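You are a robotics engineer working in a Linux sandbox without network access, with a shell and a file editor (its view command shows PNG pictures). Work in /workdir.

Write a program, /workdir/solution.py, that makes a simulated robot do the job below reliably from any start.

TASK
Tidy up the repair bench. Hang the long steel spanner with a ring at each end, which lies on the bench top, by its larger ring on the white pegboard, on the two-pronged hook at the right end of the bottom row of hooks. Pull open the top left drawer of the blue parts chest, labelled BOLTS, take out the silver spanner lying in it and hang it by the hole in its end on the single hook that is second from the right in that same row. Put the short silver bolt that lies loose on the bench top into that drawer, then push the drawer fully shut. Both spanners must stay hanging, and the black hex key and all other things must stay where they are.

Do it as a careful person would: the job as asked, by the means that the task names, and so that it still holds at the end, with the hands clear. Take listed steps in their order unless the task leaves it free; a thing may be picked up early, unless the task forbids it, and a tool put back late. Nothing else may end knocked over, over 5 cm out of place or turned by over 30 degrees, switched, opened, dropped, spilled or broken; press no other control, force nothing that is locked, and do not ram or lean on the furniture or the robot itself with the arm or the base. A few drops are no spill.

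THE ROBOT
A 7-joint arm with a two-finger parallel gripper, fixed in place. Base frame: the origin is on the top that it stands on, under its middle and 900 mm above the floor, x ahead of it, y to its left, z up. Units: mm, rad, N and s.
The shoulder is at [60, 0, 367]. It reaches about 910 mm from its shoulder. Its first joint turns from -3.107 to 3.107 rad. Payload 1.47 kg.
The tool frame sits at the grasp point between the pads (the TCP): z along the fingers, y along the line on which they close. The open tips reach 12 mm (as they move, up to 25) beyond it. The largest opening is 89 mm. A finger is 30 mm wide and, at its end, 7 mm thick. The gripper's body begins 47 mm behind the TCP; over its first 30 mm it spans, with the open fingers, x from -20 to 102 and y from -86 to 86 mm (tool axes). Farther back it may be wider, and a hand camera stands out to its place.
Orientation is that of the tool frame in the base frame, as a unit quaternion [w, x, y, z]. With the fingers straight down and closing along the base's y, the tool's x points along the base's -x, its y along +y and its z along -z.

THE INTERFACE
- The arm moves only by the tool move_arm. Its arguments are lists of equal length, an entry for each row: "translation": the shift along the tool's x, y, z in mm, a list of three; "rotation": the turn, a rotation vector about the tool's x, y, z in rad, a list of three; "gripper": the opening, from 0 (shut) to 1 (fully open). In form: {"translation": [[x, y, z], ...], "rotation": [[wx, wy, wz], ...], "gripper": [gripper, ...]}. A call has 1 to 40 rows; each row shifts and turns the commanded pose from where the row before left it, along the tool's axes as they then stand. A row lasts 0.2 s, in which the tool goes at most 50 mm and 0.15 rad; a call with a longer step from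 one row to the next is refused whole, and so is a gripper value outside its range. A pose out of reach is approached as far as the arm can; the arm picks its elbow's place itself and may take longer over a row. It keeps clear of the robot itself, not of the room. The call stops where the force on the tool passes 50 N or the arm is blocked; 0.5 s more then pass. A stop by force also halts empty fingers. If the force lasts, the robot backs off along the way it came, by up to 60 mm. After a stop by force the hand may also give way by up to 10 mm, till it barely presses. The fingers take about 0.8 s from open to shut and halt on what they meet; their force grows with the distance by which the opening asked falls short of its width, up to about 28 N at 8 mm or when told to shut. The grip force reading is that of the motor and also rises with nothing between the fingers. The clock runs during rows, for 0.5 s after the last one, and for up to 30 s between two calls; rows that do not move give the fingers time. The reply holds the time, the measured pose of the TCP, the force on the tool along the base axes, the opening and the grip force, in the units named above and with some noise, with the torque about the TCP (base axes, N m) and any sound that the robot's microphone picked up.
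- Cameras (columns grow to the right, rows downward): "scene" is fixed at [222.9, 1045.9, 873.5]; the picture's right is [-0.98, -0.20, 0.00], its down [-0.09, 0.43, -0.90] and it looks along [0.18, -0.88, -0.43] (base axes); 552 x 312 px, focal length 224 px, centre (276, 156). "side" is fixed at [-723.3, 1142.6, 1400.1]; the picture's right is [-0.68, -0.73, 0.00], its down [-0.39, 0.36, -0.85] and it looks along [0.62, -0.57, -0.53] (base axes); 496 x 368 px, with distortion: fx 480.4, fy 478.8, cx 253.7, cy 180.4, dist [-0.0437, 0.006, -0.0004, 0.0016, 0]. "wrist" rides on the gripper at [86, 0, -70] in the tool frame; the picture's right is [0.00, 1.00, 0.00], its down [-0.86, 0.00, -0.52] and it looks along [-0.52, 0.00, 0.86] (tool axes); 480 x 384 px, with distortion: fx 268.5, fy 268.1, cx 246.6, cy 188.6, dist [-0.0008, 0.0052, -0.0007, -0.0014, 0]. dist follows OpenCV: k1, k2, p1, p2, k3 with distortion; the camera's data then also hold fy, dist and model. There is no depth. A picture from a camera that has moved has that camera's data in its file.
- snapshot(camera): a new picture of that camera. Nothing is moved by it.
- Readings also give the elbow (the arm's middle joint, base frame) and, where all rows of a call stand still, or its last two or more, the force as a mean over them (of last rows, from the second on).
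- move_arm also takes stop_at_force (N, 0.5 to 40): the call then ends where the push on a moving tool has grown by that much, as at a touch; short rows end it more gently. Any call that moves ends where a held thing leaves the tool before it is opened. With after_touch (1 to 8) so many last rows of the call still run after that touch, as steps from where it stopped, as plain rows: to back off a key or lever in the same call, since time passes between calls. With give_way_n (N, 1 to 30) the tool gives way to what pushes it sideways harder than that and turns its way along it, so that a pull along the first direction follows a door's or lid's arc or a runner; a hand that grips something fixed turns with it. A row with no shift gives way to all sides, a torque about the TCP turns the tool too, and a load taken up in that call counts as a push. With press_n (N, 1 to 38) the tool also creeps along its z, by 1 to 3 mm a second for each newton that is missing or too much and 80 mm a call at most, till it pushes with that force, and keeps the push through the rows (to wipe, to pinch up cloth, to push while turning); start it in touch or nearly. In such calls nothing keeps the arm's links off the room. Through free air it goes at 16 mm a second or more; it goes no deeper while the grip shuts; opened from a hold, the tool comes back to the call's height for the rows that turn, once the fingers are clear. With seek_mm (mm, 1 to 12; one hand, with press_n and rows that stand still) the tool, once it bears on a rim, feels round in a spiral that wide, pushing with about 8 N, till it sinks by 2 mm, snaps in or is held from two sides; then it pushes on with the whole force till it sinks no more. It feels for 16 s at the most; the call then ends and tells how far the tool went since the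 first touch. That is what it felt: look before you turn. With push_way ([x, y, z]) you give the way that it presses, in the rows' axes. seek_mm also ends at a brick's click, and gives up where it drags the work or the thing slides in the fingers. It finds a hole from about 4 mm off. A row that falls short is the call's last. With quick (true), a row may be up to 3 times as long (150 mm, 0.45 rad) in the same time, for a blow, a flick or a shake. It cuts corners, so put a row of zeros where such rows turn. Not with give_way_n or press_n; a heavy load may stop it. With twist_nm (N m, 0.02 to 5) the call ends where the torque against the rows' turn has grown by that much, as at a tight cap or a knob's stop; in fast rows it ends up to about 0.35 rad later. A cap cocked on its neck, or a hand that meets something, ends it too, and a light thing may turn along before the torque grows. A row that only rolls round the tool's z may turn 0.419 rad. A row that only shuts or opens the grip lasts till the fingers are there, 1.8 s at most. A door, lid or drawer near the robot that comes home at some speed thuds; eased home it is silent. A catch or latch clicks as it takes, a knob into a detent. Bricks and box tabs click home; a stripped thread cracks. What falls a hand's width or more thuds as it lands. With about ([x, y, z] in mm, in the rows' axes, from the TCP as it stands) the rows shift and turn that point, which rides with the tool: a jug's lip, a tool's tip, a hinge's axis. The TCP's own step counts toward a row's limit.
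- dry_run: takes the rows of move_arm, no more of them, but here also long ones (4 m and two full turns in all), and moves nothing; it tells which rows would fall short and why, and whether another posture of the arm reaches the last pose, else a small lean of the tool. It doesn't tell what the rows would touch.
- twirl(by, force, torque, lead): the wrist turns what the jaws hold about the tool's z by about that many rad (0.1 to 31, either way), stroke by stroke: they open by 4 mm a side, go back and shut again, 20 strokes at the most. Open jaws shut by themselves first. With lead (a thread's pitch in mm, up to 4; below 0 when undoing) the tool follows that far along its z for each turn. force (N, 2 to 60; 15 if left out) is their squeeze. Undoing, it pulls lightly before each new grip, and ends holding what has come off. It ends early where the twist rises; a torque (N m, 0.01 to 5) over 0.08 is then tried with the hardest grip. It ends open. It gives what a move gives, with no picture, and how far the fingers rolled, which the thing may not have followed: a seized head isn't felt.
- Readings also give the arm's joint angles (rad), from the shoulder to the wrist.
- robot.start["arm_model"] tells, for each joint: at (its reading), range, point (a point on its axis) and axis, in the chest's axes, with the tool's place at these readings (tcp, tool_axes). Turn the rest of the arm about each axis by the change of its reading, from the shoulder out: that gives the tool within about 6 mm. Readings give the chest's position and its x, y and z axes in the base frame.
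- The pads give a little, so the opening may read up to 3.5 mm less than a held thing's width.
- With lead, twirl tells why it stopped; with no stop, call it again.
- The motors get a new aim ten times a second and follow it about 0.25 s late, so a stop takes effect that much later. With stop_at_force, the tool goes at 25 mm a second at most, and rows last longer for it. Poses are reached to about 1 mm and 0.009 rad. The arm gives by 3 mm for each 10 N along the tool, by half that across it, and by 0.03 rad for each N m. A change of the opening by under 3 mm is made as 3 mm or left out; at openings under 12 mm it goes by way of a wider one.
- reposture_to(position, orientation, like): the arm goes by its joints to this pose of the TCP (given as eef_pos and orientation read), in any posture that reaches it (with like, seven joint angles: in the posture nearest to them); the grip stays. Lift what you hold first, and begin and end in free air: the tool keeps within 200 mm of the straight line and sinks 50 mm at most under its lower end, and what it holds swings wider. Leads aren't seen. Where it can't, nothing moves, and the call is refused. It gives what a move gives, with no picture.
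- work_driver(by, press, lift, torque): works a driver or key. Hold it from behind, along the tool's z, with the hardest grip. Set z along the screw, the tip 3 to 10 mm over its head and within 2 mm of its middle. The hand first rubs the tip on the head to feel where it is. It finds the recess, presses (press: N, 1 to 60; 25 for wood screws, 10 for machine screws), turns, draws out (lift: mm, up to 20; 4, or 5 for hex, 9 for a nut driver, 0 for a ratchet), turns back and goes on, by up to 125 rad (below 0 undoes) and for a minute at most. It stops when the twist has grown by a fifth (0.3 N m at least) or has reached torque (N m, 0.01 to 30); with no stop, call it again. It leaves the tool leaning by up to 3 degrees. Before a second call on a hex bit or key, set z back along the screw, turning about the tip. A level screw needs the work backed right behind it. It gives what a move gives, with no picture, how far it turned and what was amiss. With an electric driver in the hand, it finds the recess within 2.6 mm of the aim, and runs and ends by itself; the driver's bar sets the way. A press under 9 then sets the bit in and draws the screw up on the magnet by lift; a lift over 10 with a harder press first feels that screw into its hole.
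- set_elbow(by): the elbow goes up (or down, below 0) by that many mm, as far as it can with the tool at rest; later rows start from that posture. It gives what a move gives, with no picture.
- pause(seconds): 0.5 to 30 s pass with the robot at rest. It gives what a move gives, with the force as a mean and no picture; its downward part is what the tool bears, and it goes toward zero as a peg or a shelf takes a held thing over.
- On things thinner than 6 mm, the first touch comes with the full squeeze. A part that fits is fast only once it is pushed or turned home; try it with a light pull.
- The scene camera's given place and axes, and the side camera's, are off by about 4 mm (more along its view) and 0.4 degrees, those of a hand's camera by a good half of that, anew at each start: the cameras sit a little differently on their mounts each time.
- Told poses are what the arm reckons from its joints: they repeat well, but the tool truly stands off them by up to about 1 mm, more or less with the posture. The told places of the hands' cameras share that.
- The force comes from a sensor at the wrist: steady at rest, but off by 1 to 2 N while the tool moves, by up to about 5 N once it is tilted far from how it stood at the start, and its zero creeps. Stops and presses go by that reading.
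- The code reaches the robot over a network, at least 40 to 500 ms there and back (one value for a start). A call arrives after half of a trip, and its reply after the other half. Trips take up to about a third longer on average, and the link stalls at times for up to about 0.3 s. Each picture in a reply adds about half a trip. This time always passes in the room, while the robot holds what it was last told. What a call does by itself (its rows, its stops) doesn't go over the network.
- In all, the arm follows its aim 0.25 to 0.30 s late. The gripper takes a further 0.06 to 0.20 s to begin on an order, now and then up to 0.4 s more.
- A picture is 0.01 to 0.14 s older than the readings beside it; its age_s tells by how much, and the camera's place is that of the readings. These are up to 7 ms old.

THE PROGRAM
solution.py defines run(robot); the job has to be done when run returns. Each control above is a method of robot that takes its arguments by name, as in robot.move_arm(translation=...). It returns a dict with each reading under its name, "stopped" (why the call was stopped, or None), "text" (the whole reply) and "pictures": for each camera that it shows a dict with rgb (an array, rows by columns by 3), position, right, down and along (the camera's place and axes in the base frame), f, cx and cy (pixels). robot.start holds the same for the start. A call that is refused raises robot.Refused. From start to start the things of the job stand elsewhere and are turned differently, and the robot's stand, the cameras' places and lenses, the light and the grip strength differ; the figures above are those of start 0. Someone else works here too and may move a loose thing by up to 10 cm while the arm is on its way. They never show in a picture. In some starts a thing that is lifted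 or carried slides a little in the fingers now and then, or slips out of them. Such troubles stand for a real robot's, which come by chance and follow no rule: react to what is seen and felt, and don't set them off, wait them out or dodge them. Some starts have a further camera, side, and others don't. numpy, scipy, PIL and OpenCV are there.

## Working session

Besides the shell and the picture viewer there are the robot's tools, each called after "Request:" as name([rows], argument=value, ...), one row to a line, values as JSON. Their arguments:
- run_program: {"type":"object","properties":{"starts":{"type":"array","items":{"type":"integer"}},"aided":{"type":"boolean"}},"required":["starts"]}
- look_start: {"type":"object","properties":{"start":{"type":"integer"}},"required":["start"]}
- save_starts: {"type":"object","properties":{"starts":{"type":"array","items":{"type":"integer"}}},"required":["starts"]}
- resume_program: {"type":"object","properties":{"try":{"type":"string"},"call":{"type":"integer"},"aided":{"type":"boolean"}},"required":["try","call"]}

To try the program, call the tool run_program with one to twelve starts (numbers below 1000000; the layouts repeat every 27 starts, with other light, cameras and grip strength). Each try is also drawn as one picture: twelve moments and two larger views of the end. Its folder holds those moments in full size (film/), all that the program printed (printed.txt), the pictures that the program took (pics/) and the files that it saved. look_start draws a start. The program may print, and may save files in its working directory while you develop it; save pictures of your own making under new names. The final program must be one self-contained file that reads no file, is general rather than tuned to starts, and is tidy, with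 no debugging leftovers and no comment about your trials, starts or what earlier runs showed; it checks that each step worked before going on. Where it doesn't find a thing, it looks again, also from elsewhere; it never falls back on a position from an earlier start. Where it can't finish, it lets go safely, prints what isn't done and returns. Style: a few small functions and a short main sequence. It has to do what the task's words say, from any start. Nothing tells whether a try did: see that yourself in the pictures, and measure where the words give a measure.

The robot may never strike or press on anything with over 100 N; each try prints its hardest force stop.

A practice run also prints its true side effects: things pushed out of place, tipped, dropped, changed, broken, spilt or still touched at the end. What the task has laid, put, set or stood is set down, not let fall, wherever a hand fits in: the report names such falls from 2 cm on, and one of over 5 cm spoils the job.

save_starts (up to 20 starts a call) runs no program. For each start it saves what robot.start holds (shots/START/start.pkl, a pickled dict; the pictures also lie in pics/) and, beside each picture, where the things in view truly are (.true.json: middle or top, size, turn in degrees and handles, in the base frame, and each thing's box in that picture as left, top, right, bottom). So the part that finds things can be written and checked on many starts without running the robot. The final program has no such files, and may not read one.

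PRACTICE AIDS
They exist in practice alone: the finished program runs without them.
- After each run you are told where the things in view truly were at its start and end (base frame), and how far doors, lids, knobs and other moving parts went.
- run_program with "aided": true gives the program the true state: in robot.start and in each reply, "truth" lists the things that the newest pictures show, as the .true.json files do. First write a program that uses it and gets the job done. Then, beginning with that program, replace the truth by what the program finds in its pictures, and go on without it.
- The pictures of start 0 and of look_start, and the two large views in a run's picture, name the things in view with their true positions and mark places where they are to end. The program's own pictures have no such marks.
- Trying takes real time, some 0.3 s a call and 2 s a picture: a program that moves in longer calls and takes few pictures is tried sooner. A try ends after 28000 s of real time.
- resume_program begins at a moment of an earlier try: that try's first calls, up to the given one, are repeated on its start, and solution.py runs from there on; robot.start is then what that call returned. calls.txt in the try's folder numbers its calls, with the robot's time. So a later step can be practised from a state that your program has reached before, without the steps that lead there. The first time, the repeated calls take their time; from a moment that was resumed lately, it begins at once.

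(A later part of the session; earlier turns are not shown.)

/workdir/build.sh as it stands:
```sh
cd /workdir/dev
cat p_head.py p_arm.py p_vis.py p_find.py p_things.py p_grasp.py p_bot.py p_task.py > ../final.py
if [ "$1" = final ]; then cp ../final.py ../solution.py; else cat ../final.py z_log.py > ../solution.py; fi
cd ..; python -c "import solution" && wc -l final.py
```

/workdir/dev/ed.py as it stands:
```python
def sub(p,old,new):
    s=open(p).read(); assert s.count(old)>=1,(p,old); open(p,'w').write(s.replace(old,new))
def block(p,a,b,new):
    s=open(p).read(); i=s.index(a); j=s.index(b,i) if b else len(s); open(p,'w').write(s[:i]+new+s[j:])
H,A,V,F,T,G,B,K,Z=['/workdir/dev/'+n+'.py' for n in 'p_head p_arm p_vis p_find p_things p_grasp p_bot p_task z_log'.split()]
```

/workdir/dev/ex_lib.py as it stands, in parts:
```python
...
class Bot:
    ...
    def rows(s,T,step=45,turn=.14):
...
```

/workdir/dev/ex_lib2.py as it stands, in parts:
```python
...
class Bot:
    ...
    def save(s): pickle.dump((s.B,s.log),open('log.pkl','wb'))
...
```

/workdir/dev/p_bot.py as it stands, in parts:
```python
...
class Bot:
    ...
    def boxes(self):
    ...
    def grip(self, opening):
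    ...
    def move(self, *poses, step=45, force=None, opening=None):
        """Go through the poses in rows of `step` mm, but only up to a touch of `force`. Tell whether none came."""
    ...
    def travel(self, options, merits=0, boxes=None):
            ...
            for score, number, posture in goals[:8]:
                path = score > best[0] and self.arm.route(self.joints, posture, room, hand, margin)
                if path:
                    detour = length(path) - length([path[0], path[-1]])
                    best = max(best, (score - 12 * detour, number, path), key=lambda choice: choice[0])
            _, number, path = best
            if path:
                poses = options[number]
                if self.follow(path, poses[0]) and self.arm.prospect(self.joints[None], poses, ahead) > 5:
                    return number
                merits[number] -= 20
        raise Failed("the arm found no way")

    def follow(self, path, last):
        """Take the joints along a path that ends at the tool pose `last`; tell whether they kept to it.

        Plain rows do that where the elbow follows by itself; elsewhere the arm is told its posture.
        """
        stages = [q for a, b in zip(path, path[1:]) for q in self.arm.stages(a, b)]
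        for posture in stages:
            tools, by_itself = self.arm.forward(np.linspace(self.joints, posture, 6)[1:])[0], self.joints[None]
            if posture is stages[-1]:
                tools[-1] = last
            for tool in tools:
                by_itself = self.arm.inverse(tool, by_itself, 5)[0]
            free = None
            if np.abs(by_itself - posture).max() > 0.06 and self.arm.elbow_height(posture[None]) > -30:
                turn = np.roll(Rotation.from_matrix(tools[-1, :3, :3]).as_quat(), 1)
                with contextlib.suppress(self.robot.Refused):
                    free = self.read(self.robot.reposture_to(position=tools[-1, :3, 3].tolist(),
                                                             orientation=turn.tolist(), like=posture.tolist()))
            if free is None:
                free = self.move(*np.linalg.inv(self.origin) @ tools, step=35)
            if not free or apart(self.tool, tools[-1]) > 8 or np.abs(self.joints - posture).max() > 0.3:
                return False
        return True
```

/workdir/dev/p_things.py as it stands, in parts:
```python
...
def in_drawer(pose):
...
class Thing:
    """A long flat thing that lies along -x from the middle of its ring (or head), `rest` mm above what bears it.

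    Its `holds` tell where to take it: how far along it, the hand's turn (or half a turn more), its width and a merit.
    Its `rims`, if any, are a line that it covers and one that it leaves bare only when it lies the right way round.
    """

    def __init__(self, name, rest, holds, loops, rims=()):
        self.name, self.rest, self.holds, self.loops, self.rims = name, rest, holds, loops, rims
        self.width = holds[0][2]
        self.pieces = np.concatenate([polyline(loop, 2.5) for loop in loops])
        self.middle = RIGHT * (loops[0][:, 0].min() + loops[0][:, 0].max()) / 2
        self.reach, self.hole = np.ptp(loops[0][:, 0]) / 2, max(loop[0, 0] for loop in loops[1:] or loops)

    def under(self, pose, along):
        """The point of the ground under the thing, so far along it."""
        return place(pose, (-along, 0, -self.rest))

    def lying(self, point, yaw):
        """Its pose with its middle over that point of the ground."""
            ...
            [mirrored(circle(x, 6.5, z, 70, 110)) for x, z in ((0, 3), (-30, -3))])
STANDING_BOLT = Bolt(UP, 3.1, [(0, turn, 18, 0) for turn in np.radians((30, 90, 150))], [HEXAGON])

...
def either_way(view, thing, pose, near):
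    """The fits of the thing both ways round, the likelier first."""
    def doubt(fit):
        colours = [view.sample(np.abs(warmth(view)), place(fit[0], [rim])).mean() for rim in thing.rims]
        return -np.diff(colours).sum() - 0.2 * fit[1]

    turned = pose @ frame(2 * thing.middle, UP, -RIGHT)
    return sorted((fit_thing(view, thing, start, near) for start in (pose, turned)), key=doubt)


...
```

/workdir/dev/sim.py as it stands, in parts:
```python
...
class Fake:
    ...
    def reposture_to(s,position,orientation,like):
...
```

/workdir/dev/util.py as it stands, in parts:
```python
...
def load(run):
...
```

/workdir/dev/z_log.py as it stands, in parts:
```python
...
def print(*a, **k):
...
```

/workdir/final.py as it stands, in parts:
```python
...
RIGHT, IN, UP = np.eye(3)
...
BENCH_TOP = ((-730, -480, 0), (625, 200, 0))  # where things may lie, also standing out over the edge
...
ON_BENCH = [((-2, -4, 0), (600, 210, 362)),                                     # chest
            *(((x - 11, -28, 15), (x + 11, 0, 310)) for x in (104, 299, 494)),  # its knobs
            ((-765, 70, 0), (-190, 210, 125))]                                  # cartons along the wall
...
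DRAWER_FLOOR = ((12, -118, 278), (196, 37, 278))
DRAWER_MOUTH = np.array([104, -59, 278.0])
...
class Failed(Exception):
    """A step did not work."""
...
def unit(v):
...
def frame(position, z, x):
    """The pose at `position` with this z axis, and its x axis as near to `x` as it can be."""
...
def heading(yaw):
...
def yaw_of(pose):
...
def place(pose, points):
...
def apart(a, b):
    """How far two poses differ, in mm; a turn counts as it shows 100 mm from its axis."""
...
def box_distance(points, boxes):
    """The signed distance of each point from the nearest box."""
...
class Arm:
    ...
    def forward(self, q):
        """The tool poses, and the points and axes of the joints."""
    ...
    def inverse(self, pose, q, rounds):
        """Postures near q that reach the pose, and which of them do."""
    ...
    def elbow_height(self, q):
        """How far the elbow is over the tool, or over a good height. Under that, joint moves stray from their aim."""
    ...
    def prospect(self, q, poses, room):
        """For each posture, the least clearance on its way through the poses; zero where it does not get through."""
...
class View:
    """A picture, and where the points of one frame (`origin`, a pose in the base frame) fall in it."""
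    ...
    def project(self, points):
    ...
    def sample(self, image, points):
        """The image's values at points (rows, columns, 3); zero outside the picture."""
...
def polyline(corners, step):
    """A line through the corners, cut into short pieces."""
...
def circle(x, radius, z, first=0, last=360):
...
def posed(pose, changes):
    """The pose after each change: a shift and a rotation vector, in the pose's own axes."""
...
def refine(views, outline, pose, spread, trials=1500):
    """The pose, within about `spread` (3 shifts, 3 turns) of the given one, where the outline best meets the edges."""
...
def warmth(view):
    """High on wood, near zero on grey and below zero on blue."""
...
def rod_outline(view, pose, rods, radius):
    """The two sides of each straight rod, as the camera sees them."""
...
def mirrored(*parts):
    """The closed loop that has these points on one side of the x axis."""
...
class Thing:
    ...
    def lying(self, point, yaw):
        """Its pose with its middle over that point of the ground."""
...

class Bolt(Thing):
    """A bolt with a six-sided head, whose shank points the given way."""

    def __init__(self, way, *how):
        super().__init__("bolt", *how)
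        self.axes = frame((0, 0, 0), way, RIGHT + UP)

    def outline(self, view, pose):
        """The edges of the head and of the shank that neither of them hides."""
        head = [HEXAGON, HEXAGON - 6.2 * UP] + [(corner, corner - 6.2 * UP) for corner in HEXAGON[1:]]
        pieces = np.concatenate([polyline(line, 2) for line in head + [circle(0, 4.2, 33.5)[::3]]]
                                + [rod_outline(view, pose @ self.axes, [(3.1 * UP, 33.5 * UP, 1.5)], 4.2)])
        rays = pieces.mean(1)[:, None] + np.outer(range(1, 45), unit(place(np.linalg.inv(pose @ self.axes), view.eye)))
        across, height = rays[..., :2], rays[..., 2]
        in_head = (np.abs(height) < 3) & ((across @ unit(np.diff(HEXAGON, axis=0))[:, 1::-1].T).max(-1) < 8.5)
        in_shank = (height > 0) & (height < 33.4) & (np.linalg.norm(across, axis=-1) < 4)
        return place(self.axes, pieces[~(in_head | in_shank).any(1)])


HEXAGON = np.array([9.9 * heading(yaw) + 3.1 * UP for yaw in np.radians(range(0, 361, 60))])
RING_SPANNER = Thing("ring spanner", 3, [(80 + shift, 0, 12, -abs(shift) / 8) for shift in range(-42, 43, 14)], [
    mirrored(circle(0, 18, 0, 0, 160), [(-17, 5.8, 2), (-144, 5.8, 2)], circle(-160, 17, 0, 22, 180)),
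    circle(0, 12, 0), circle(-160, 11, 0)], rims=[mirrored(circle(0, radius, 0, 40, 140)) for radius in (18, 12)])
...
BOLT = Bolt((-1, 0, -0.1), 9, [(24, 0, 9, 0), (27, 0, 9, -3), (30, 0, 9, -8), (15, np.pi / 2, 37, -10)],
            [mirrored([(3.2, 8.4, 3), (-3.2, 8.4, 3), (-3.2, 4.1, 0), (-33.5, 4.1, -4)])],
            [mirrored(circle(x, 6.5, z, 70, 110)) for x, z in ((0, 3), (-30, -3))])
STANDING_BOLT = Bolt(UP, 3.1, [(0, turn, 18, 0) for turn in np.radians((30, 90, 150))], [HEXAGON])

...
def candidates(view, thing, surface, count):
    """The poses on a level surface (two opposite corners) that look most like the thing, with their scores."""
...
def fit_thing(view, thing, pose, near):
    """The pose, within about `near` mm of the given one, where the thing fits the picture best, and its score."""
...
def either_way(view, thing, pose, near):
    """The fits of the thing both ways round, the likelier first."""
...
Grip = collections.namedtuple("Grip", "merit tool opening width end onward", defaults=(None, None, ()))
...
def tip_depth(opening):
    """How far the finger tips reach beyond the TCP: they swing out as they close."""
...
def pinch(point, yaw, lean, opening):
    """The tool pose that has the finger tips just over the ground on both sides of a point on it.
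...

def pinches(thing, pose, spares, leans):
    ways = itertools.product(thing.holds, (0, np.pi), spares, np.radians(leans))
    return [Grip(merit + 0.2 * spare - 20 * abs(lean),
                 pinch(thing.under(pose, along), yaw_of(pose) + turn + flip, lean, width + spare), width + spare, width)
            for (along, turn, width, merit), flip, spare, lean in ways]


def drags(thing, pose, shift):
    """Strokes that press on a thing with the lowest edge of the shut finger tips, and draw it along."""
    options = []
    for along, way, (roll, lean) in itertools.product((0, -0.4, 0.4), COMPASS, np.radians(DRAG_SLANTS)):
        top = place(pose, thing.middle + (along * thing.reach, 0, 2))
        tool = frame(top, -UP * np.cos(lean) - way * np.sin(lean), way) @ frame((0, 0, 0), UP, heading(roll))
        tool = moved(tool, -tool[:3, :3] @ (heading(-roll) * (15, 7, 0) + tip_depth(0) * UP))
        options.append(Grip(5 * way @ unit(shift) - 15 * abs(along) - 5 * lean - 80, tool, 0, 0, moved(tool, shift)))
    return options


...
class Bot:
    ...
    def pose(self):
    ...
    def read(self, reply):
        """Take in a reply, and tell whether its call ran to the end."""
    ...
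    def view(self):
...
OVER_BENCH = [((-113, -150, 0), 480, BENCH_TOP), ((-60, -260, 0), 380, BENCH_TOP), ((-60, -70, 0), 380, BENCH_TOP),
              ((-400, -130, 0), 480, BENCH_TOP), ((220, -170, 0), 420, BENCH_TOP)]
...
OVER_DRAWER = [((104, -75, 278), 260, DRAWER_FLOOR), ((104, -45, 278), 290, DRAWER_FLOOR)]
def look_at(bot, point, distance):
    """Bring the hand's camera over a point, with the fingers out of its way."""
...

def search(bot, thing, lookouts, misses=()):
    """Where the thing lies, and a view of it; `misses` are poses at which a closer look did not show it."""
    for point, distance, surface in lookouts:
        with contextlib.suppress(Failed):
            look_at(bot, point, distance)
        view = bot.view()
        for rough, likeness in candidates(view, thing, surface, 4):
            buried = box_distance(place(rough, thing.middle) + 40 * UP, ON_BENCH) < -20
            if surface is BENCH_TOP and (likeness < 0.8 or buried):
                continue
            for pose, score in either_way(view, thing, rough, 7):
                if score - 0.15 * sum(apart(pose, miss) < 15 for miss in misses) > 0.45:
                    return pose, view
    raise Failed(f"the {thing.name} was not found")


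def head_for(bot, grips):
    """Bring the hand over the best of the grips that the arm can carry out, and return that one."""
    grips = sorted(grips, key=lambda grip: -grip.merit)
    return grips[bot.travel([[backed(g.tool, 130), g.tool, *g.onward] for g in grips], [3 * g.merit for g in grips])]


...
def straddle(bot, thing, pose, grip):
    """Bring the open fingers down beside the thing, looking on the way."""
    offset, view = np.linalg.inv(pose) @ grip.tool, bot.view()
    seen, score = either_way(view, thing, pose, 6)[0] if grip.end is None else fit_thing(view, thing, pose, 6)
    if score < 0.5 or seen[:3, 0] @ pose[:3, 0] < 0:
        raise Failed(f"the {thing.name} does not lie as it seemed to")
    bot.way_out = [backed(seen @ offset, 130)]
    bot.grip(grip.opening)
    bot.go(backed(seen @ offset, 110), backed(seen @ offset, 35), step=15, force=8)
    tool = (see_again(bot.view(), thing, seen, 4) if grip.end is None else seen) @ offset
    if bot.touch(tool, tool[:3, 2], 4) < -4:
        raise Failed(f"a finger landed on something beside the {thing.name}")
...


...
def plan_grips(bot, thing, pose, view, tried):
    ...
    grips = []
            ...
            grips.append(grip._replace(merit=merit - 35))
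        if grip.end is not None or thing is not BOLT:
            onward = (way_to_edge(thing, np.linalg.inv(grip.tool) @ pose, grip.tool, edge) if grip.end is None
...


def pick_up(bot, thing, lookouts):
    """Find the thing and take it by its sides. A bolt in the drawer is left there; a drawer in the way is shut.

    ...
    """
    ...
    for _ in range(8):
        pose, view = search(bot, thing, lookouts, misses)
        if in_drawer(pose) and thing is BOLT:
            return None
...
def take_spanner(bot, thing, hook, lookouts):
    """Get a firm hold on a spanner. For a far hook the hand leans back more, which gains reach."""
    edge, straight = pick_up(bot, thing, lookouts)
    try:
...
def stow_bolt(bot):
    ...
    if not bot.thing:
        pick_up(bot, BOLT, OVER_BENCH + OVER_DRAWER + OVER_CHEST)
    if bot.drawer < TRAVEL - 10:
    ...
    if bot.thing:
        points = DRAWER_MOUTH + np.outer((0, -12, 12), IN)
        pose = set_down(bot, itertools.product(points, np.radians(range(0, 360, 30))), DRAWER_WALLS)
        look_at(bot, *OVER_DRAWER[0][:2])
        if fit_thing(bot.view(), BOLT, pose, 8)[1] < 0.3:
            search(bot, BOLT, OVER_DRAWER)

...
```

View /workdir/v/a.png

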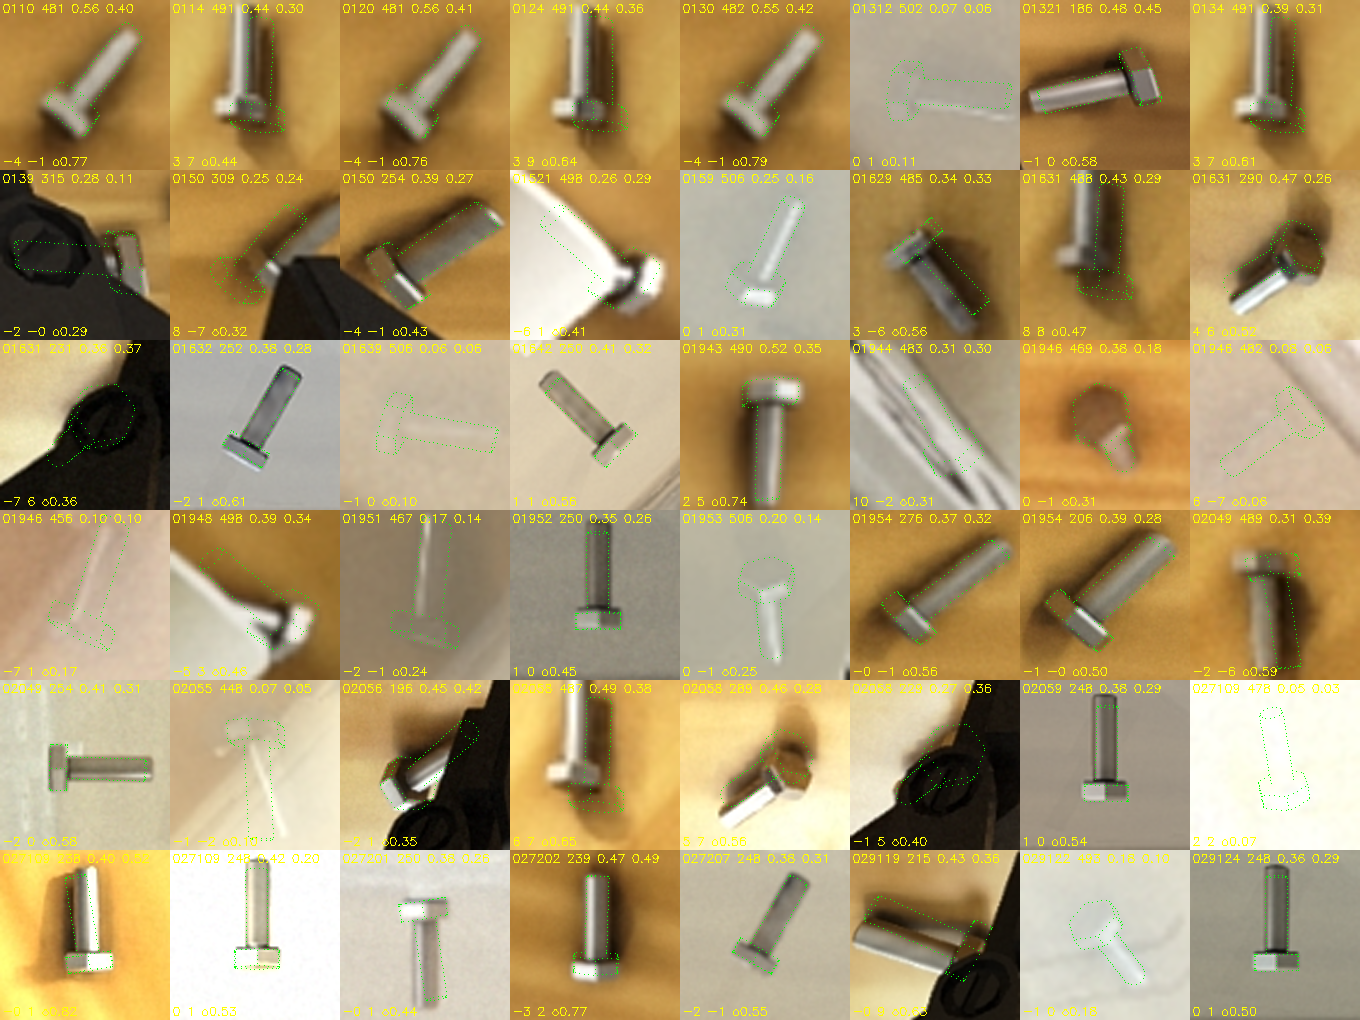

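```bash
cd /workdir; cat > dev/t_bolt3.py <<'E'
import sys,pickle,numpy as np,cv2
sys.path[:0]=['/workdir','/workdir/dev']; import final as N
from final import *
np.set_printoptions(precision=2,suppress=True,linewidth=200)
D=[o for o in pickle.load(open('/workdir/dev/boltset.pkl','rb')) if o['tilt']==0]; R=np.load('/workdir/dev/t_bolt.npy')
R=R[(R[:,3]>0.44)|(R[:,9]>0.47)]; R=R[[D[int(r[0])]['run'][:3]>='016' for r in R]]
def make(fore,step,sil):
    def outline(view,pose):
        self=BOLT; eye=unit(place(np.linalg.inv(pose@self.axes),view.eye))
        head=[HEXAGON,HEXAGON-6.2*UP]+[(c,c-6.2*UP) for c in HEXAGON[1:]]
        pieces=np.concatenate([polyline(l,2) for l in head+[circle(0,4.2,33.5)[::3]]]+[rod_outline(view,pose@self.axes,[(3.1*UP,33.5*UP,step)],4.2)])
        def hid(P,t):
            rays=P[:,None]+np.outer(t,eye); across,height=rays[...,:2],rays[...,2]
            a=(np.abs(height)<3)&((across@unit(np.diff(HEXAGON,axis=0))[:,1::-1].T).max(-1)<8.5)
            b=(height>0)&(height<33.4)&(np.linalg.norm(across,axis=-1)<4)
            return (a|b).any(1)
        keep=~hid(pieces.mean(1),np.arange(1,45) if not sil else np.arange(-44,45))&(np.abs(unit(pieces[:,1]-pieces[:,0])@eye)<fore)
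        return place(self.axes,pieces[keep])
    return outline
for var in eval(sys.argv[1]):
    BOLT.outline=make(*var); rng=np.random.default_rng(0); rows=[]
    for r in R:
        o=D[int(r[0])]; z=r[2]; h=heading(o['yaw']+np.pi); T=frame(o['c']*(1,1,0)+(z+9)*UP+16.5*h,UP,h)
        S=posed(T,np.r_[rng.uniform(-3,3,2),0,0,0,rng.uniform(-.12,.12)][None])[0]; v=View(o['pic'],o['org'])
        f=[fit_thing(v,BOLT,s,6) for s in (S,S@frame(2*BOLT.middle,UP,-RIGHT))]; e=np.linalg.inv(T)@f[0][0]
        col=[np.diff([v.sample(np.abs(warmth(v)),place(x[0],[rim])).mean() for rim in BOLT.rims]).sum() for x in f]
        rows.append([r[1],z,f[0][1],f[1][1],col[0]-col[1],e[0,3],e[1,3],np.degrees(yaw_of(e))])
    X=np.array(rows); np.save('/workdir/dev/t_bolt3_%s_%s_%s.npy'%var,X)
    for name,m in (('near',(X[:,0]<170)&(X[:,1]==0)),('mid',(X[:,0]>=170)&(X[:,0]<330)&(X[:,1]==0)),('far',(X[:,0]>=330)&(X[:,1]==0)),('drawer',X[:,1]>0)):
        Y=X[m]; d=Y[:,2]-Y[:,3]; print(var,name,m.sum(),'score',np.percentile(Y[:,2],[0,5,20,50]),'margin',np.percentile(d,[0,5,50]),'flips',[int((d*w+Y[:,4]<0).sum()) for w in (.2,.5,1,2,100)],'err',np.percentile(abs(Y[:,5:]),[50,95],axis=0).T.ravel(),flush=True)
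E
(python dev/t_bolt3.py '[(0.8,1.5,0),(0.65,1.5,0)]' > /tmp/a.txt &  python dev/t_bolt3.py '[(0.8,1.5,1),(0.8,1.0,0)]' > /tmp/b.txt; wait); cat /tmp/a.txt /tmp/b.txt
```

```text
(0.8, 1.5, 0) near 17 score [0.52 0.53 0.61 0.71] margin [0.18 0.22 0.33] flips [1, 0, 0, 0, 0] err [0.52 2.48 0.49 1.68 0.77 3.88]
(0.8, 1.5, 0) mid 66 score [0.39 0.48 0.57 0.64] margin [0.01 0.11 0.21] flips [5, 4, 3, 1, 0] err [1.03 3.07 0.58 3.57 0.81 7.02]
(0.8, 1.5, 0) far 46 score [0.35 0.41 0.54 0.63] margin [-0.08  0.04  0.21] flips [1, 1, 1, 0, 1] err [1.11 2.92 0.9  3.75 1.34 4.32]
(0.8, 1.5, 0) drawer 32 score [0.46 0.47 0.5  0.61] margin [0.1  0.13 0.24] flips [1, 0, 0, 0, 0] err [0.78 2.14 0.43 1.42 0.72 1.91]
(0.65, 1.5, 0) near 17 score [0.43 0.5  0.61 0.71] margin [0.19 0.23 0.33] flips [0, 0, 0, 0, 0] err [1.4  4.13 0.4  2.04 1.03 9.53]
(0.65, 1.5, 0) mid 66 score [0.39 0.51 0.6  0.67] margin [-0.    0.07  0.22] flips [8, 4, 3, 2, 1] err [ 1.13  3.1   0.6   3.19  0.85 10.  ]
(0.65, 1.5, 0) far 46 score [0.34 0.39 0.49 0.63] margin [-0.08 -0.03  0.18] flips [3, 3, 4, 4, 3] err [ 1.17  6.37  1.15  7.32  1.85 15.94]
(0.65, 1.5, 0) drawer 32 score [0.47 0.49 0.55 0.63] margin [0.13 0.17 0.28] flips [1, 0, 0, 0, 0] err [0.81 2.15 0.46 1.42 0.69 1.97]
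(0.8, 1.5, 1) near 17 score [0.52 0.54 0.59 0.73] margin [0.09 0.11 0.2 ] flips [0, 0, 0, 0, 0] err [0.71 2.53 0.36 1.62 0.8  2.27]
(0.8, 1.5, 1) mid 66 score [0.48 0.53 0.58 0.68] margin [-0.07  0.02  0.13] flips [5, 5, 3, 1, 1] err [0.96 5.04 0.58 4.21 1.01 6.46]
(0.8, 1.5, 1) far 46 score [0.4  0.55 0.66 0.75] margin [-0.12 -0.02  0.18] flips [1, 1, 1, 2, 4] err [1.25 3.57 1.   5.45 1.35 6.41]
(0.8, 1.5, 1) drawer 32 score [0.39 0.44 0.52 0.63] margin [0.01 0.03 0.15] flips [6, 2, 1, 0, 0] err [1.04 4.13 0.58 1.46 0.56 2.08]
(0.8, 1.0, 0) near 17 score [0.55 0.56 0.63 0.75] margin [0.16 0.19 0.29] flips [0, 0, 0, 0, 0] err [0.58 2.48 0.48 1.68 0.78 3.57]
(0.8, 1.0, 0) mid 66 score [0.48 0.51 0.6  0.69] margin [-0.    0.1   0.18] flips [5, 4, 3, 1, 1] err [0.97 3.01 0.54 2.65 0.76 3.05]
(0.8, 1.0, 0) far 46 score [0.46 0.51 0.61 0.7 ] margin [-0.    0.05  0.19] flips [3, 1, 1, 0, 0] err [1.13 2.79 0.85 4.01 1.48 3.47]
(0.8, 1.0, 0) drawer 32 score [0.49 0.51 0.55 0.64] margin [0.09 0.11 0.21] flips [1, 0, 0, 0, 0] err [0.78 2.16 0.48 1.42 0.6  1.72]
```

```bash
cd /workdir; python - <<'E'
exec(open('/workdir/dev/ed.py').read())
block(T,'class Bolt(Thing)','\n\nHEXAGON =','''class Bolt(Thing):
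    """A bolt with a six-sided head, whose shank points the given way."""

    def __init__(self, way, *how):
        super().__init__("bolt", *how)
        self.axes = frame((0, 0, 0), way, RIGHT + UP)

    def outline(self, view, pose):
        """The edges of the head and of the shank that neither of them hides, and that do not point at the camera."""
        head = [HEXAGON, HEXAGON - 6.2 * UP] + [(corner, corner - 6.2 * UP) for corner in HEXAGON[1:]]
        pieces = np.concatenate([polyline(line, 2) for line in head + [circle(0, 4.2, 33.5)[::3]]]
                                + [rod_outline(view, pose @ self.axes, [(3.1 * UP, 33.5 * UP, 1)], 4.2)])
        sight = unit(place(np.linalg.inv(pose @ self.axes), view.eye))
        rays = pieces.mean(1)[:, None] + np.outer(range(1, 45), sight)
        across, height = rays[..., :2], rays[..., 2]
        in_head = (np.abs(height) < 3) & ((across @ unit(np.diff(HEXAGON, axis=0))[:, 1::-1].T).max(-1) < 8.5)
        in_shank = (height > 0) & (height < 33.4) & (np.linalg.norm(across, axis=-1) < 4)
        end_on = np.abs(unit(pieces[:, 1] - pieces[:, 0]) @ sight) > 0.8
        return place(self.axes, pieces[~(in_head | in_shank).any(1) & ~end_on])
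''')
sub(T,''',
            [mirrored(circle(x, 6.5, z, 70, 110)) for x, z in ((0, 3), (-30, -3))])''',')')
E
sh build.sh; cat > dev/t_false.py <<'E'
import sys,pickle,json,glob,numpy as np,cv2
sys.path[:0]=['/workdir','/workdir/dev']
from final import *
np.set_printoptions(precision=2,suppress=True,linewidth=200)
def scan(v,surface,true):
    out=[]
    for th,nm in ((BOLT,'L'),(STANDING_BOLT,'S')):
        for rough,like in candidates(v,th,surface,4):
            m=place(rough,th.middle)
            if surface is BENCH_TOP and box_distance(m+40*UP,ON_BENCH[::4])<-5: continue
            p,s=either_way(v,th,rough,7)[0]; out.append((nm,true is not None and np.linalg.norm((m-true)[:2])<28,like,s,m))
    return out
def show(o): return ' '.join('%s%s %.2f/%.2f'%(n,'*' if t else '',l,s)+('' if t or s<.42 else '(%.0f,%.0f)'%tuple(m[:2])) for n,t,l,s,m in o if t or (s>.4 and l>.5))
if sys.argv[1]=='124':
    S=pickle.load(open('/workdir/runs/029_start124/log.pkl','rb')); org,lens=S['views'][-1][2],S['views'][-1][4]
    fs=sorted(glob.glob('/workdir/runs/028_start124/pics/*wrist.png')); seen=[]
    for f in fs[42:-2]:
        p=json.load(open(f[:-3]+'json')); p['rgb']=cv2.imread(f)[:,:,::-1]; v=View(p,org)
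        if p['along'][2]>-.9 or any(np.linalg.norm(np.r_[v.eye,100*v.axes[0]]-e)<8 for e in seen): continue
        seen.append(np.r_[v.eye,100*v.axes[0]]); dr=v.eye[2]>520 and abs(v.eye[0]-104)<60
        print(f[-13:-10],v.eye.round(),'DRAWER' if dr else '',show(scan(v,DRAWER_FLOOR if dr else BENCH_TOP,None if dr else np.array([-211,-303,0]))),flush=True)
else:
    D=[o for o in pickle.load(open('/workdir/dev/boltset.pkl','rb')) if o['run'][:3]>='019' and ('search' in o['who'] or 'stow' in o['who'])]
    for o in D: print(o['run'],int(o['dist']),show(scan(View(o['pic'],o['org']),DRAWER_FLOOR if o['c'][2]>200 else BENCH_TOP,o['c'])),flush=True)
E
(python dev/t_false.py 124 > /tmp/a.txt & python dev/t_false.py all > /tmp/b.txt; wait); cat /tmp/a.txt /tmp/b.txt
```

```text
1402 final.py
268 [-48. -57. 380.]  L 0.73/0.67(-94,196) L 0.73/0.61(-234,-410) S 1.07/0.42
273 [-422. -129.  479.]  
277 [-136. -150.  479.]  L 0.63/0.53(102,-320) L 0.63/0.68(118,-314) S 0.99/0.56(118,-8)
281 [ -73. -247.  380.]  L 0.80/0.48(20,-2) L 0.78/0.60(92,-2)
329 [-128. -165.  479.]  S 1.01/0.58(118,-6)
331 [ -72. -273.  380.]  L 0.73/0.47(90,0) S* 0.77/0.55
337 [-61. -53. 380.]  S 1.03/0.45(118,-16)
515 [ 202. -154.  428.]  L 0.76/0.41 L 0.70/0.45(302,-4) S 1.09/0.58(306,-12)
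517 [105. -63. 538.] DRAWER 
519 [104. -33. 568.] DRAWER 
019_start43 490 L* 1.36/0.68 L 0.99/0.43(-32,-156) L 0.87/0.44(-32,-254) S 1.02/0.55(116,-14) S* 0.73/0.08
019_start43 246 L* 0.42/0.60 S* 0.28/0.27 S* 0.22/0.20
019_start44 475 L* 1.42/0.84 L 0.97/0.47(-36,-150) L 0.92/0.52(-40,-246) L 0.85/0.45(-40,-220) S 1.01/0.59(114,-12) S* 0.87/0.36
019_start44 246 L* 0.45/0.61 S* 0.21/0.26
019_start45 484 L* 1.26/0.69 L 0.95/0.52(-38,-246) L 0.91/0.41 S 1.06/0.59(110,-10)
019_start45 249 L* 0.49/0.67 S* 0.25/0.21 S* 0.21/0.29
019_start46 488 L* 1.11/0.67 L 0.90/0.49(-36,-244) L 0.87/0.43(-36,-148) S 0.99/0.56(116,-8)
019_start46 251 L* 0.36/0.61
019_start47 481 L* 1.34/0.78 L 1.00/0.44(-30,-152) L 0.95/0.53(-30,-248) S 1.05/0.60(118,-10)
019_start47 254 L* 0.42/0.78 S* 0.37/0.26
019_start48 472 L* 1.29/0.75 L 0.98/0.41 L 0.94/0.48(-38,-246) S 1.00/0.56(114,-10)
019_start48 251 L* 0.36/0.64
019_start49 488 L* 1.10/0.60 L 1.00/0.52(-34,-152) L 0.88/0.50(-34,-248) S 1.02/0.57(116,-12)
019_start49 253 L* 0.39/0.61
019_start50 482 L* 1.37/0.80 L 0.91/0.52(-28,-250) S 0.98/0.54(116,-14)
019_start51 477 L* 1.30/0.75 L 0.98/0.48(-36,-150) L 0.93/0.43(-36,-246) S 0.99/0.55(114,-10)
019_start51 249 L* 0.47/0.68 S* 0.25/0.27 S* 0.22/0.18
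019_start52 493 L* 1.27/0.64 L 1.00/0.44(-34,-154) L 0.92/0.49(-34,-250) S 1.01/0.55(116,-14)
019_start52 250 L* 0.43/0.48 S* 0.18/0.14 S* 0.18/0.20
019_start53 469 L* 1.19/0.71 L 1.04/0.55(-38,-150) L 0.96/0.55(-40,-246) L 0.86/0.43(-38,-192) S 1.03/0.59(114,-10)
019_start54 477 L* 1.43/0.74 L 0.93/0.45(-28,-246) S 1.03/0.57(120,-10)
020_start49 489 L* 1.09/0.59 L 0.97/0.48(-34,-152) L 0.91/0.43(-34,-248) S 1.00/0.59(116,-12)
020_start49 254 L* 0.48/0.58 S* 0.20/0.16
020_start50 482 L* 1.36/0.79 L 1.02/0.42(-30,-154) L 0.92/0.52(-30,-252) S 0.97/0.59(116,-14) S* 0.76/0.31
020_start50 247 L* 0.45/0.74 S* 0.26/0.24 S* 0.18/0.22
020_start53 469 L* 1.19/0.70 L 1.03/0.47(-38,-150) L 0.98/0.46(-38,-246) S 1.02/0.58(114,-10)
020_start53 253 L* 0.46/0.81
020_start54 477 L* 1.40/0.70 L 0.97/0.44(-28,-150) L 0.92/0.46(-30,-248) S 0.97/0.56(120,-10)
020_start54 246 L* 0.38/0.63 S* 0.35/0.20
020_start55 490 L* 1.38/0.71 L 0.96/0.48(-38,-152) L 0.87/0.44(-38,-248) L 0.80/0.46(-40,-218) S 0.96/0.62(112,-12) S* 0.70/0.31
020_start55 247 L* 0.38/0.68 S* 0.40/0.24
020_start56 484 L* 1.22/0.51 L 0.99/0.53(-40,-150) L 0.94/0.42(-40,-246) L 0.87/0.46(-40,-192) S 0.99/0.60(112,-12)
020_start56 250 L* 0.50/0.76 S* 0.23/0.23 S* 0.21/0.28
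020_start57 480 L* 1.35/0.76 L 1.00/0.42 L 0.97/0.53(-30,-248) S 1.04/0.56(118,-10)
020_start57 254 L* 0.45/0.74
020_start58 487 L* 1.29/0.64 L 0.94/0.41 L 0.93/0.45(-36,-248) S 0.93/0.54(116,-10)
020_start58 248 L* 0.45/0.89 S* 0.22/0.31 S* 0.15/0.27
020_start59 490 L* 1.19/0.69 L 0.95/0.41 L 0.94/0.50(-32,-248) L 0.85/0.45(-34,-210) S 1.01/0.66(116,-12) S* 0.72/0.35
020_start59 248 L* 0.37/0.55 S* 0.19/0.10 S* 0.19/0.18
020_start60 500 L* 1.33/0.83 L 0.97/0.45(-32,-150) L 0.93/0.49(-32,-246) S 1.02/0.54(118,-10)
020_start60 256 L* 0.39/0.69 S* 0.33/0.28 S* 0.18/0.18
027_start109 491 L* 1.30/0.71 L 1.00/0.58(-36,-150) L 0.95/0.47(-36,-246) L 0.82/0.46(-36,-210) S 0.88/0.54(116,-12) S* 0.81/0.30
027_start109 248 L* 0.40/0.53 S* 0.18/0.09
027_start201 493 L* 1.26/0.66 L 1.00/0.46(-32,-148) L 0.91/0.40 S 0.91/0.55(118,-8)
027_start201 250 L* 0.39/0.45 S* 0.14/0.16
027_start202 477 L* 1.25/0.57 L 1.02/0.50(-28,-156) L 0.95/0.45(-30,-254) S 0.98/0.59(118,-16) S* 0.72/0.23
027_start202 250 L* 0.44/0.54 S* 0.17/0.23 S* 0.16/0.10
027_start207 484 L* 1.24/0.58 L 0.96/0.45(-34,-150) L 0.90/0.46(-34,-248) L 0.87/0.44(-34,-226) S 1.08/0.55(116,-10) S* 0.73/0.12
027_start207 248 L* 0.44/0.57 S* 0.27/0.19 S* 0.23/0.17
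027_start215 471 L* 1.19/0.61 L 0.87/0.43(-28,-248) S 0.95/0.53(124,-14)
027_start215 249 L* 0.39/0.62 S* 0.34/0.22 S* 0.15/0.11
029_start119 482 L* 1.34/0.75 L 1.01/0.46(-36,-150) L 0.90/0.41 S 1.03/0.58(114,-10)
029_start119 249 L* 0.44/0.83 S* 0.23/0.33
029_start122 492 L* 1.37/0.80 L 0.97/0.49(-36,-148) S 0.91/0.53(116,-8)
029_start122 250 L* 0.45/0.72 S* 0.38/0.37
029_start124 491 L* 1.35/0.72 L 1.01/0.49(-32,-150) L 0.95/0.51(-32,-246) L 0.87/0.44(-34,-210) S 1.02/0.54(114,-8)
029_start124 248 L* 0.43/0.53 S* 0.18/0.26 S* 0.18/0.19
```

```bash
cd /workdir; cat > dev/t_false2.py <<'E'
import sys,pickle,json,glob,numpy as np,cv2
sys.path[:0]=['/workdir','/workdir/dev']
from final import *
np.set_printoptions(precision=2,suppress=True,linewidth=200)
S=pickle.load(open('/workdir/runs/029_start124/log.pkl','rb')); org=S['views'][-1][2]
def load(n):
    f=f'/workdir/runs/028_start124/pics/{n}_wrist.png'; p=json.load(open(f[:-3]+'json')); p['rgb']=cv2.imread(f)[:,:,::-1]; return View(p,org)
def scan(v,true):
    o=[]
    for th in (BOLT,STANDING_BOLT):
        r=[(either_way(v,th,p,7)[0][1],l,place(p,th.middle)) for p,l in candidates(v,th,DRAWER_FLOOR,4)]
        o.append(max([x for x in r if true is None or np.linalg.norm((x[2]-true)[:2])>28],key=lambda x:x[0],default=(0,0,0)))
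    return o
for n in (517,519): print(n,scan(load(n),None))
D=[o for o in pickle.load(open('/workdir/dev/boltset.pkl','rb')) if o['c'][2]>200 and o['run'][:3]>='019']
X=np.array([[x[:2] for x in scan(View(o['pic'],o['org']),o['c'])] for o in D]); print(np.sort(X[:,0,0])[::-1][:8],np.sort(X[:,1,0])[::-1][:8],X[:,0,1].max())
tiles=[]
for n in (268,273,277,281,329,331,337):
    v=load(n); c=np.int32(v.project(np.array([-211,-303,10.]))); w=40; pad=cv2.copyMakeBorder(np.uint8(v.rgb[:,:,::-1]),300,300,300,300,0)
    tiles.append(cv2.resize(pad[c[1]+300-w:c[1]+300+w,c[0]+300-w:c[0]+300+w],(200,200),interpolation=cv2.INTER_CUBIC))
    p,s=refine([v],STANDING_BOLT.outline,STANDING_BOLT.lying(np.array([-211,-303,0.]),0),(8,8,0,0,0,.5)); print(n,c,'%.2f'%s,p[:3,3])
cv2.imwrite('/workdir/v/a.png',np.hstack(tiles))
E
python dev/t_false2.py
```

```text
517 [(np.float32(0.2886283), np.float64(0.2293466180562973), array([178.,  16., 287.])), (np.float32(0.113805085), np.float64(0.155119851231575), array([186. ,  16. , 281.1]))]
519 [(np.float32(0.2910721), np.float64(0.20695316791534424), array([178.,   4., 287.])), (np.float32(0.19889988), np.float64(0.14894641935825348), array([170. ,   0. , 281.1]))]
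[0.39 0.37 0.35 0.34 0.34 0.32 0.31 0.31] [0.16 0.16 0.16 0.15 0.14 0.14 0.13 0.13] 0.36089691519737244
268 [282 322] 0.64 [-206.88 -301.16    3.1 ]
273 [153 247] 0.37 [-205.9  -300.34    3.1 ]
277 [151  85] 0.47 [-204.5  -293.58    3.1 ]
281 [140  87] 0.49 [-208.22 -303.33    3.1 ]
329 [222  33] 0.42 [-206.24 -292.71    3.1 ]
331 [307  37] 0.55 [-211.18 -300.59    3.1 ]
337 [146 300] 0.40 [-205.24 -306.82    3.1 ]
```

View /workdir/v/a.png

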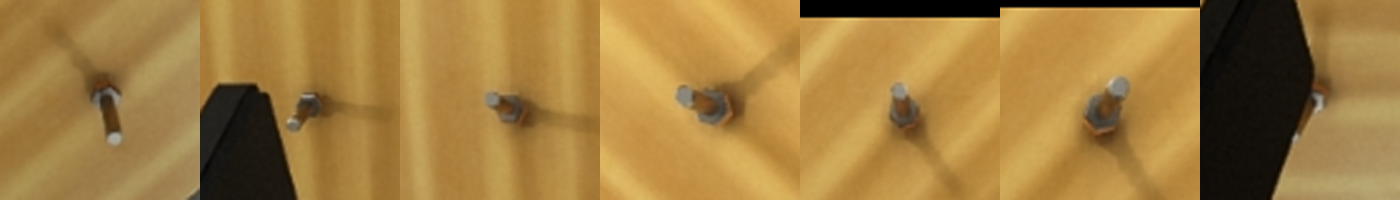

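```bash
cd /workdir; python - <<'E'
exec(open('/workdir/dev/ed.py').read())
block(K,'def search(bot','\n\ndef head_for','''def search(bot, things, lookouts, misses=()):
    """The first of the things that shows, where it lies, and a view of it. A closer look showed nothing at `misses`."""
    for thing, (point, distance, surface) in itertools.product(things, lookouts):
        with contextlib.suppress(Failed):
            look_at(bot, point, distance)
        view = bot.view()
        for rough, likeness in candidates(view, thing, surface, 12 if surface is BENCH_TOP else 4):
            sight = np.linspace(place(rough, thing.middle), view.eye, 100)
            if surface is BENCH_TOP and (likeness < thing.likeness or box_distance(sight, bot.boxes[1:]).min() < -5):
                continue
            for pose, score in either_way(view, thing, rough, 7):
                if score - 0.15 * sum(apart(pose, miss) < 15 for miss in misses) > 0.45:
                    return thing, pose, view
    raise Failed(f"the {thing.name} was not found")
''')
sub(K,'if score < 0.5 or seen[:3, 0]','if score < 0.45 or seen[:3, 0]')
sub(K,'if grip.end is not None or thing is not BOLT:','if grip.end is not None or not isinstance(thing, Bolt):')
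sub(K,'''def pick_up(bot, thing, lookouts):
    """Find the thing and take it by its sides.''','''def pick_up(bot, things, lookouts):
    """Find one of the things and take it by its sides.''')
sub(K,'''        pose, view = search(bot, thing, lookouts, misses)
        if in_drawer(pose) and thing is BOLT:''','''        thing, pose, view = search(bot, things, lookouts, misses)
        if in_drawer(pose) and isinstance(thing, Bolt):''')
sub(K,'edge, straight = pick_up(bot, thing, lookouts)','edge, straight = pick_up(bot, [thing], lookouts)')
sub(K,'pick_up(bot, BOLT, OVER_BENCH','pick_up(bot, [BOLT, STANDING_BOLT], OVER_BENCH')
sub(K,'''        points = DRAWER_MOUTH + np.outer((0, -12, 12), IN)
''','''        bolt, points = bot.thing, DRAWER_MOUTH + np.outer((0, -12, 12), IN)
''')
sub(K,'''fit_thing(bot.view(), BOLT, pose, 8)[1] < 0.3:
            search(bot, BOLT, OVER_DRAWER)''','''fit_thing(bot.view(), bolt, pose, 8)[1] < 0.3:
            search(bot, [BOLT, STANDING_BOLT], OVER_DRAWER)''')
block(G,'def pinches(thing','\n\ndef drags','''def pinches(thing, pose, spares, leans):
    """Grips at the thing's holds, but none in which the pads could catch on a wider part of it."""
    def snags(grip):
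        x, y, z = place(np.linalg.inv(grip.tool) @ pose, thing.loops[0]).T
        return ((np.abs(x) < 19.5) & (np.abs(y) > grip.width / 2 + 3) & (z < tip_depth(grip.width) + 4.5)).any()

    ways = itertools.product(thing.holds, (0, np.pi), spares, np.radians(leans))
    grips = [Grip(merit + 0.2 * spare - 20 * abs(lean),
                  pinch(thing.under(pose, along), yaw_of(pose) + turn + flip, lean, width + spare), width + spare, width)
             for (along, turn, width, merit), flip, spare, lean in ways]
    return [grip for grip in grips if not snags(grip)]
''')
sub(T,'''    Its `rims`, if any, are a line that it covers and one that it leaves bare only when it lies the right way round.
    """

    def __init__(self, name, rest, holds, loops, rims=()):
        self.name, self.rest, self.holds, self.loops, self.rims = name, rest, holds, loops, rims
        self.width = holds[0][2]
''','''    Its `rims`, if any, are a line that it covers and one that it leaves bare only when it lies the right way round.
    On the bench, it is at least as like its template as `likeness` says.
    """

    def __init__(self, name, rest, holds, loops, rims=(), likeness=0.8):
        self.name, self.rest, self.holds, self.loops, self.rims = name, rest, holds, loops, rims
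        self.width, self.likeness = holds[0][2], likeness
''')
sub(T,'''    def __init__(self, way, *how):
        super().__init__("bolt", *how)''','''    def __init__(self, way, rest, holds, loop, likeness):
        super().__init__("bolt", rest, holds, [loop], likeness=likeness)''')
sub(T,'''            [mirrored([(3.2, 8.4, 3), (-3.2, 8.4, 3), (-3.2, 4.1, 0), (-33.5, 4.1, -4)])])''','''            mirrored([(3.2, 8.4, 3), (-3.2, 8.4, 3), (-3.2, 4.1, 0), (-33.5, 4.1, -4)]), 0.8)''')
sub(T,'[HEXAGON])','HEXAGON, 0.5)')
sub(T,'''    return sorted((fit_thing(view, thing, start, near) for start in (pose, turned)), key=doubt)''','''    starts = [pose] if thing is STANDING_BOLT else [pose, turned]
    return sorted((fit_thing(view, thing, start, near) for start in starts), key=doubt)''')
sub(B,'if self.follow(path, poses[0]) and self.arm.prospect(self.joints[None], poses, ahead) > 5:','if self.follow(path, poses[0], room, hand) and self.arm.prospect(self.joints[None], poses, ahead) > 5:')
block(B,'    def follow(self, path, last):','            if not free or apart','''    def follow(self, path, last, room, hand):
        """Take the joints along a path that ends at the tool pose `last`; tell whether they kept to it.

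        Where the elbow does not follow by itself, the arm is told its posture. Plain rows do the rest, if they are safe.
        """
        stages = [q for a, b in zip(path, path[1:]) for q in self.arm.stages(a, b)]
        for posture in stages:
            tools, by_itself = self.arm.forward(np.linspace(self.joints, posture, 6)[1:])[0], self.joints[None]
            if posture is stages[-1]:
                tools[-1] = last
            for tool in tools:
                by_itself = np.r_[by_itself, self.arm.inverse(tool, by_itself[-1:], 5)[0]]
            free, clearance = None, self.arm.clearance(by_itself, room, hand)
            if np.abs(by_itself[-1] - posture).max() > 0.06 and self.arm.elbow_height(posture[None]) > -30:
                turn = np.roll(Rotation.from_matrix(tools[-1, :3, :3]).as_quat(), 1)
                with contextlib.suppress(self.robot.Refused):
                    free = self.read(self.robot.reposture_to(position=tools[-1, :3, 3].tolist(),
                                                             orientation=turn.tolist(), like=posture.tolist()))
            if free is None and clearance.min() > min(8, clearance[0] - 4):
                free = self.move(*np.linalg.inv(self.origin) @ tools, step=35)
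''')
E
sh build.sh; awk 'length>120{print FILENAME": "FNR}' dev/p_*.py; grep -n "search(\|pick_up(\|BOLT" dev/*.py | grep -v "^dev/p_\|old029\|t_bolt\|t_false\|boltfit" | cut -c1-150 | head -20; sed -n '/def follow/,$p' dev/p_bot.py
```

```text
1410 final.py
dev/p_bot.py: 121
dev/p_grasp.py: 94
dev/cover.py:11:    look={RING_SPANNER:OVER_BENCH+OVER_CHEST,SILVER_SPANNER:OVER_DRAWER+OVER_CHEST+OVER_BENCH,BOLT:OVER_BENCH}[thing]
dev/cover.py:14:            e=pick_up(bot,thing,look)
dev/cover.py:15:            if thing is not BOLT:
dev/cover.py:22:i=int(sys.argv[1]); thing={'r':RING_SPANNER,'s':SILVER_SPANNER,'b':BOLT}[sys.argv[2]]; rng=np.random.default_rng(int(sys.argv[4]))
dev/cover.py:26:        top=thing is not BOLT and rng.random()<.15
dev/ex5.py:14:            pose, view = search(bot, thing, OVER_BENCH)
dev/ex5.py:27:        pose, view = search(bot, thing, OVER_BENCH)
dev/sim.py:16:        for thing,name,nom in ((RING_SPANNER,'19 mm ring spanner',(-45,-220,90)),(BOLT,'axle bolt',(-160,-290,0))):
dev/t_nw.py:9:hand=np.r_[HAND_BALLS,np.c_[place(held,np.outer(np.linspace(0,2,5),BOLT.middle)),np.full(5,22)]]
dev/t_nw.py:11:poses=[frame(DRAWER_MOUTH+9*UP-BOLT.middle[0]*w,UP,w) for w in map(heading,np.radians(range(0,360,30)))]
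dev/t_stow.py:11:    P=np.linalg.inv(origin)@T@held; P=BOLT.lying(place(P,BOLT.middle)*(1,1,0)+278*UP,yaw_of(P))
dev/t_stow.py:14:    v=View(pic,origin); Q,s=fit_thing(v,BOLT,P,8)
dev/t_stow.py:15:    empty=max(fit_thing(v,BOLT,moved(P,(d,0,0)),8)[1] for d in (-50,50))
dev/t_things.py:7:    for tag,thing,name,surf,off in (('survey',RING_SPANNER,'19 mm ring spanner',TOP,-90),('ring',RING_SPANNER,'19 mm ring spanner',T
dev/t_things2.py:8:    for tag,thing,name,surf,off in (('survey',BOLT,'axle bolt',TOP,180),('bolt',BOLT,'axle bolt',TOP,180),('in',SILVER_SPANNER,'spa
dev/z_resume.py:11:        bot.thing = {t.name: t for t in (RING_SPANNER, SILVER_SPANNER, BOLT)}[c[7]]; bot.held = bot.taken = c[8]; bot.asked = 0
    def follow(self, path, last, room, hand):
        """Take the joints along a path that ends at the tool pose `last`; tell whether they kept to it.

        Where the elbow does not follow by itself, the arm is told its posture. Plain rows do the rest, if they are safe.
        """
        stages = [q for a, b in zip(path, path[1:]) for q in self.arm.stages(a, b)]
        for posture in stages:
            tools, by_itself = self.arm.forward(np.linspace(self.joints, posture, 6)[1:])[0], self.joints[None]
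            if posture is stages[-1]:
                tools[-1] = last
            for tool in tools:
                by_itself = np.r_[by_itself, self.arm.inverse(tool, by_itself[-1:], 5)[0]]
            free, clearance = None, self.arm.clearance(by_itself, room, hand)
            if np.abs(by_itself[-1] - posture).max() > 0.06 and self.arm.elbow_height(posture[None]) > -30:
                turn = np.roll(Rotation.from_matrix(tools[-1, :3, :3]).as_quat(), 1)
                with contextlib.suppress(self.robot.Refused):
                    free = self.read(self.robot.reposture_to(position=tools[-1, :3, 3].tolist(),
                                                             orientation=turn.tolist(), like=posture.tolist()))
            if free is None and clearance.min() > min(8, clearance[0] - 4):
                free = self.move(*np.linalg.inv(self.origin) @ tools, step=35)
            if not free or apart(self.tool, tools[-1]) > 8 or np.abs(self.joints - posture).max() > 0.3:
                return False
        return True
```

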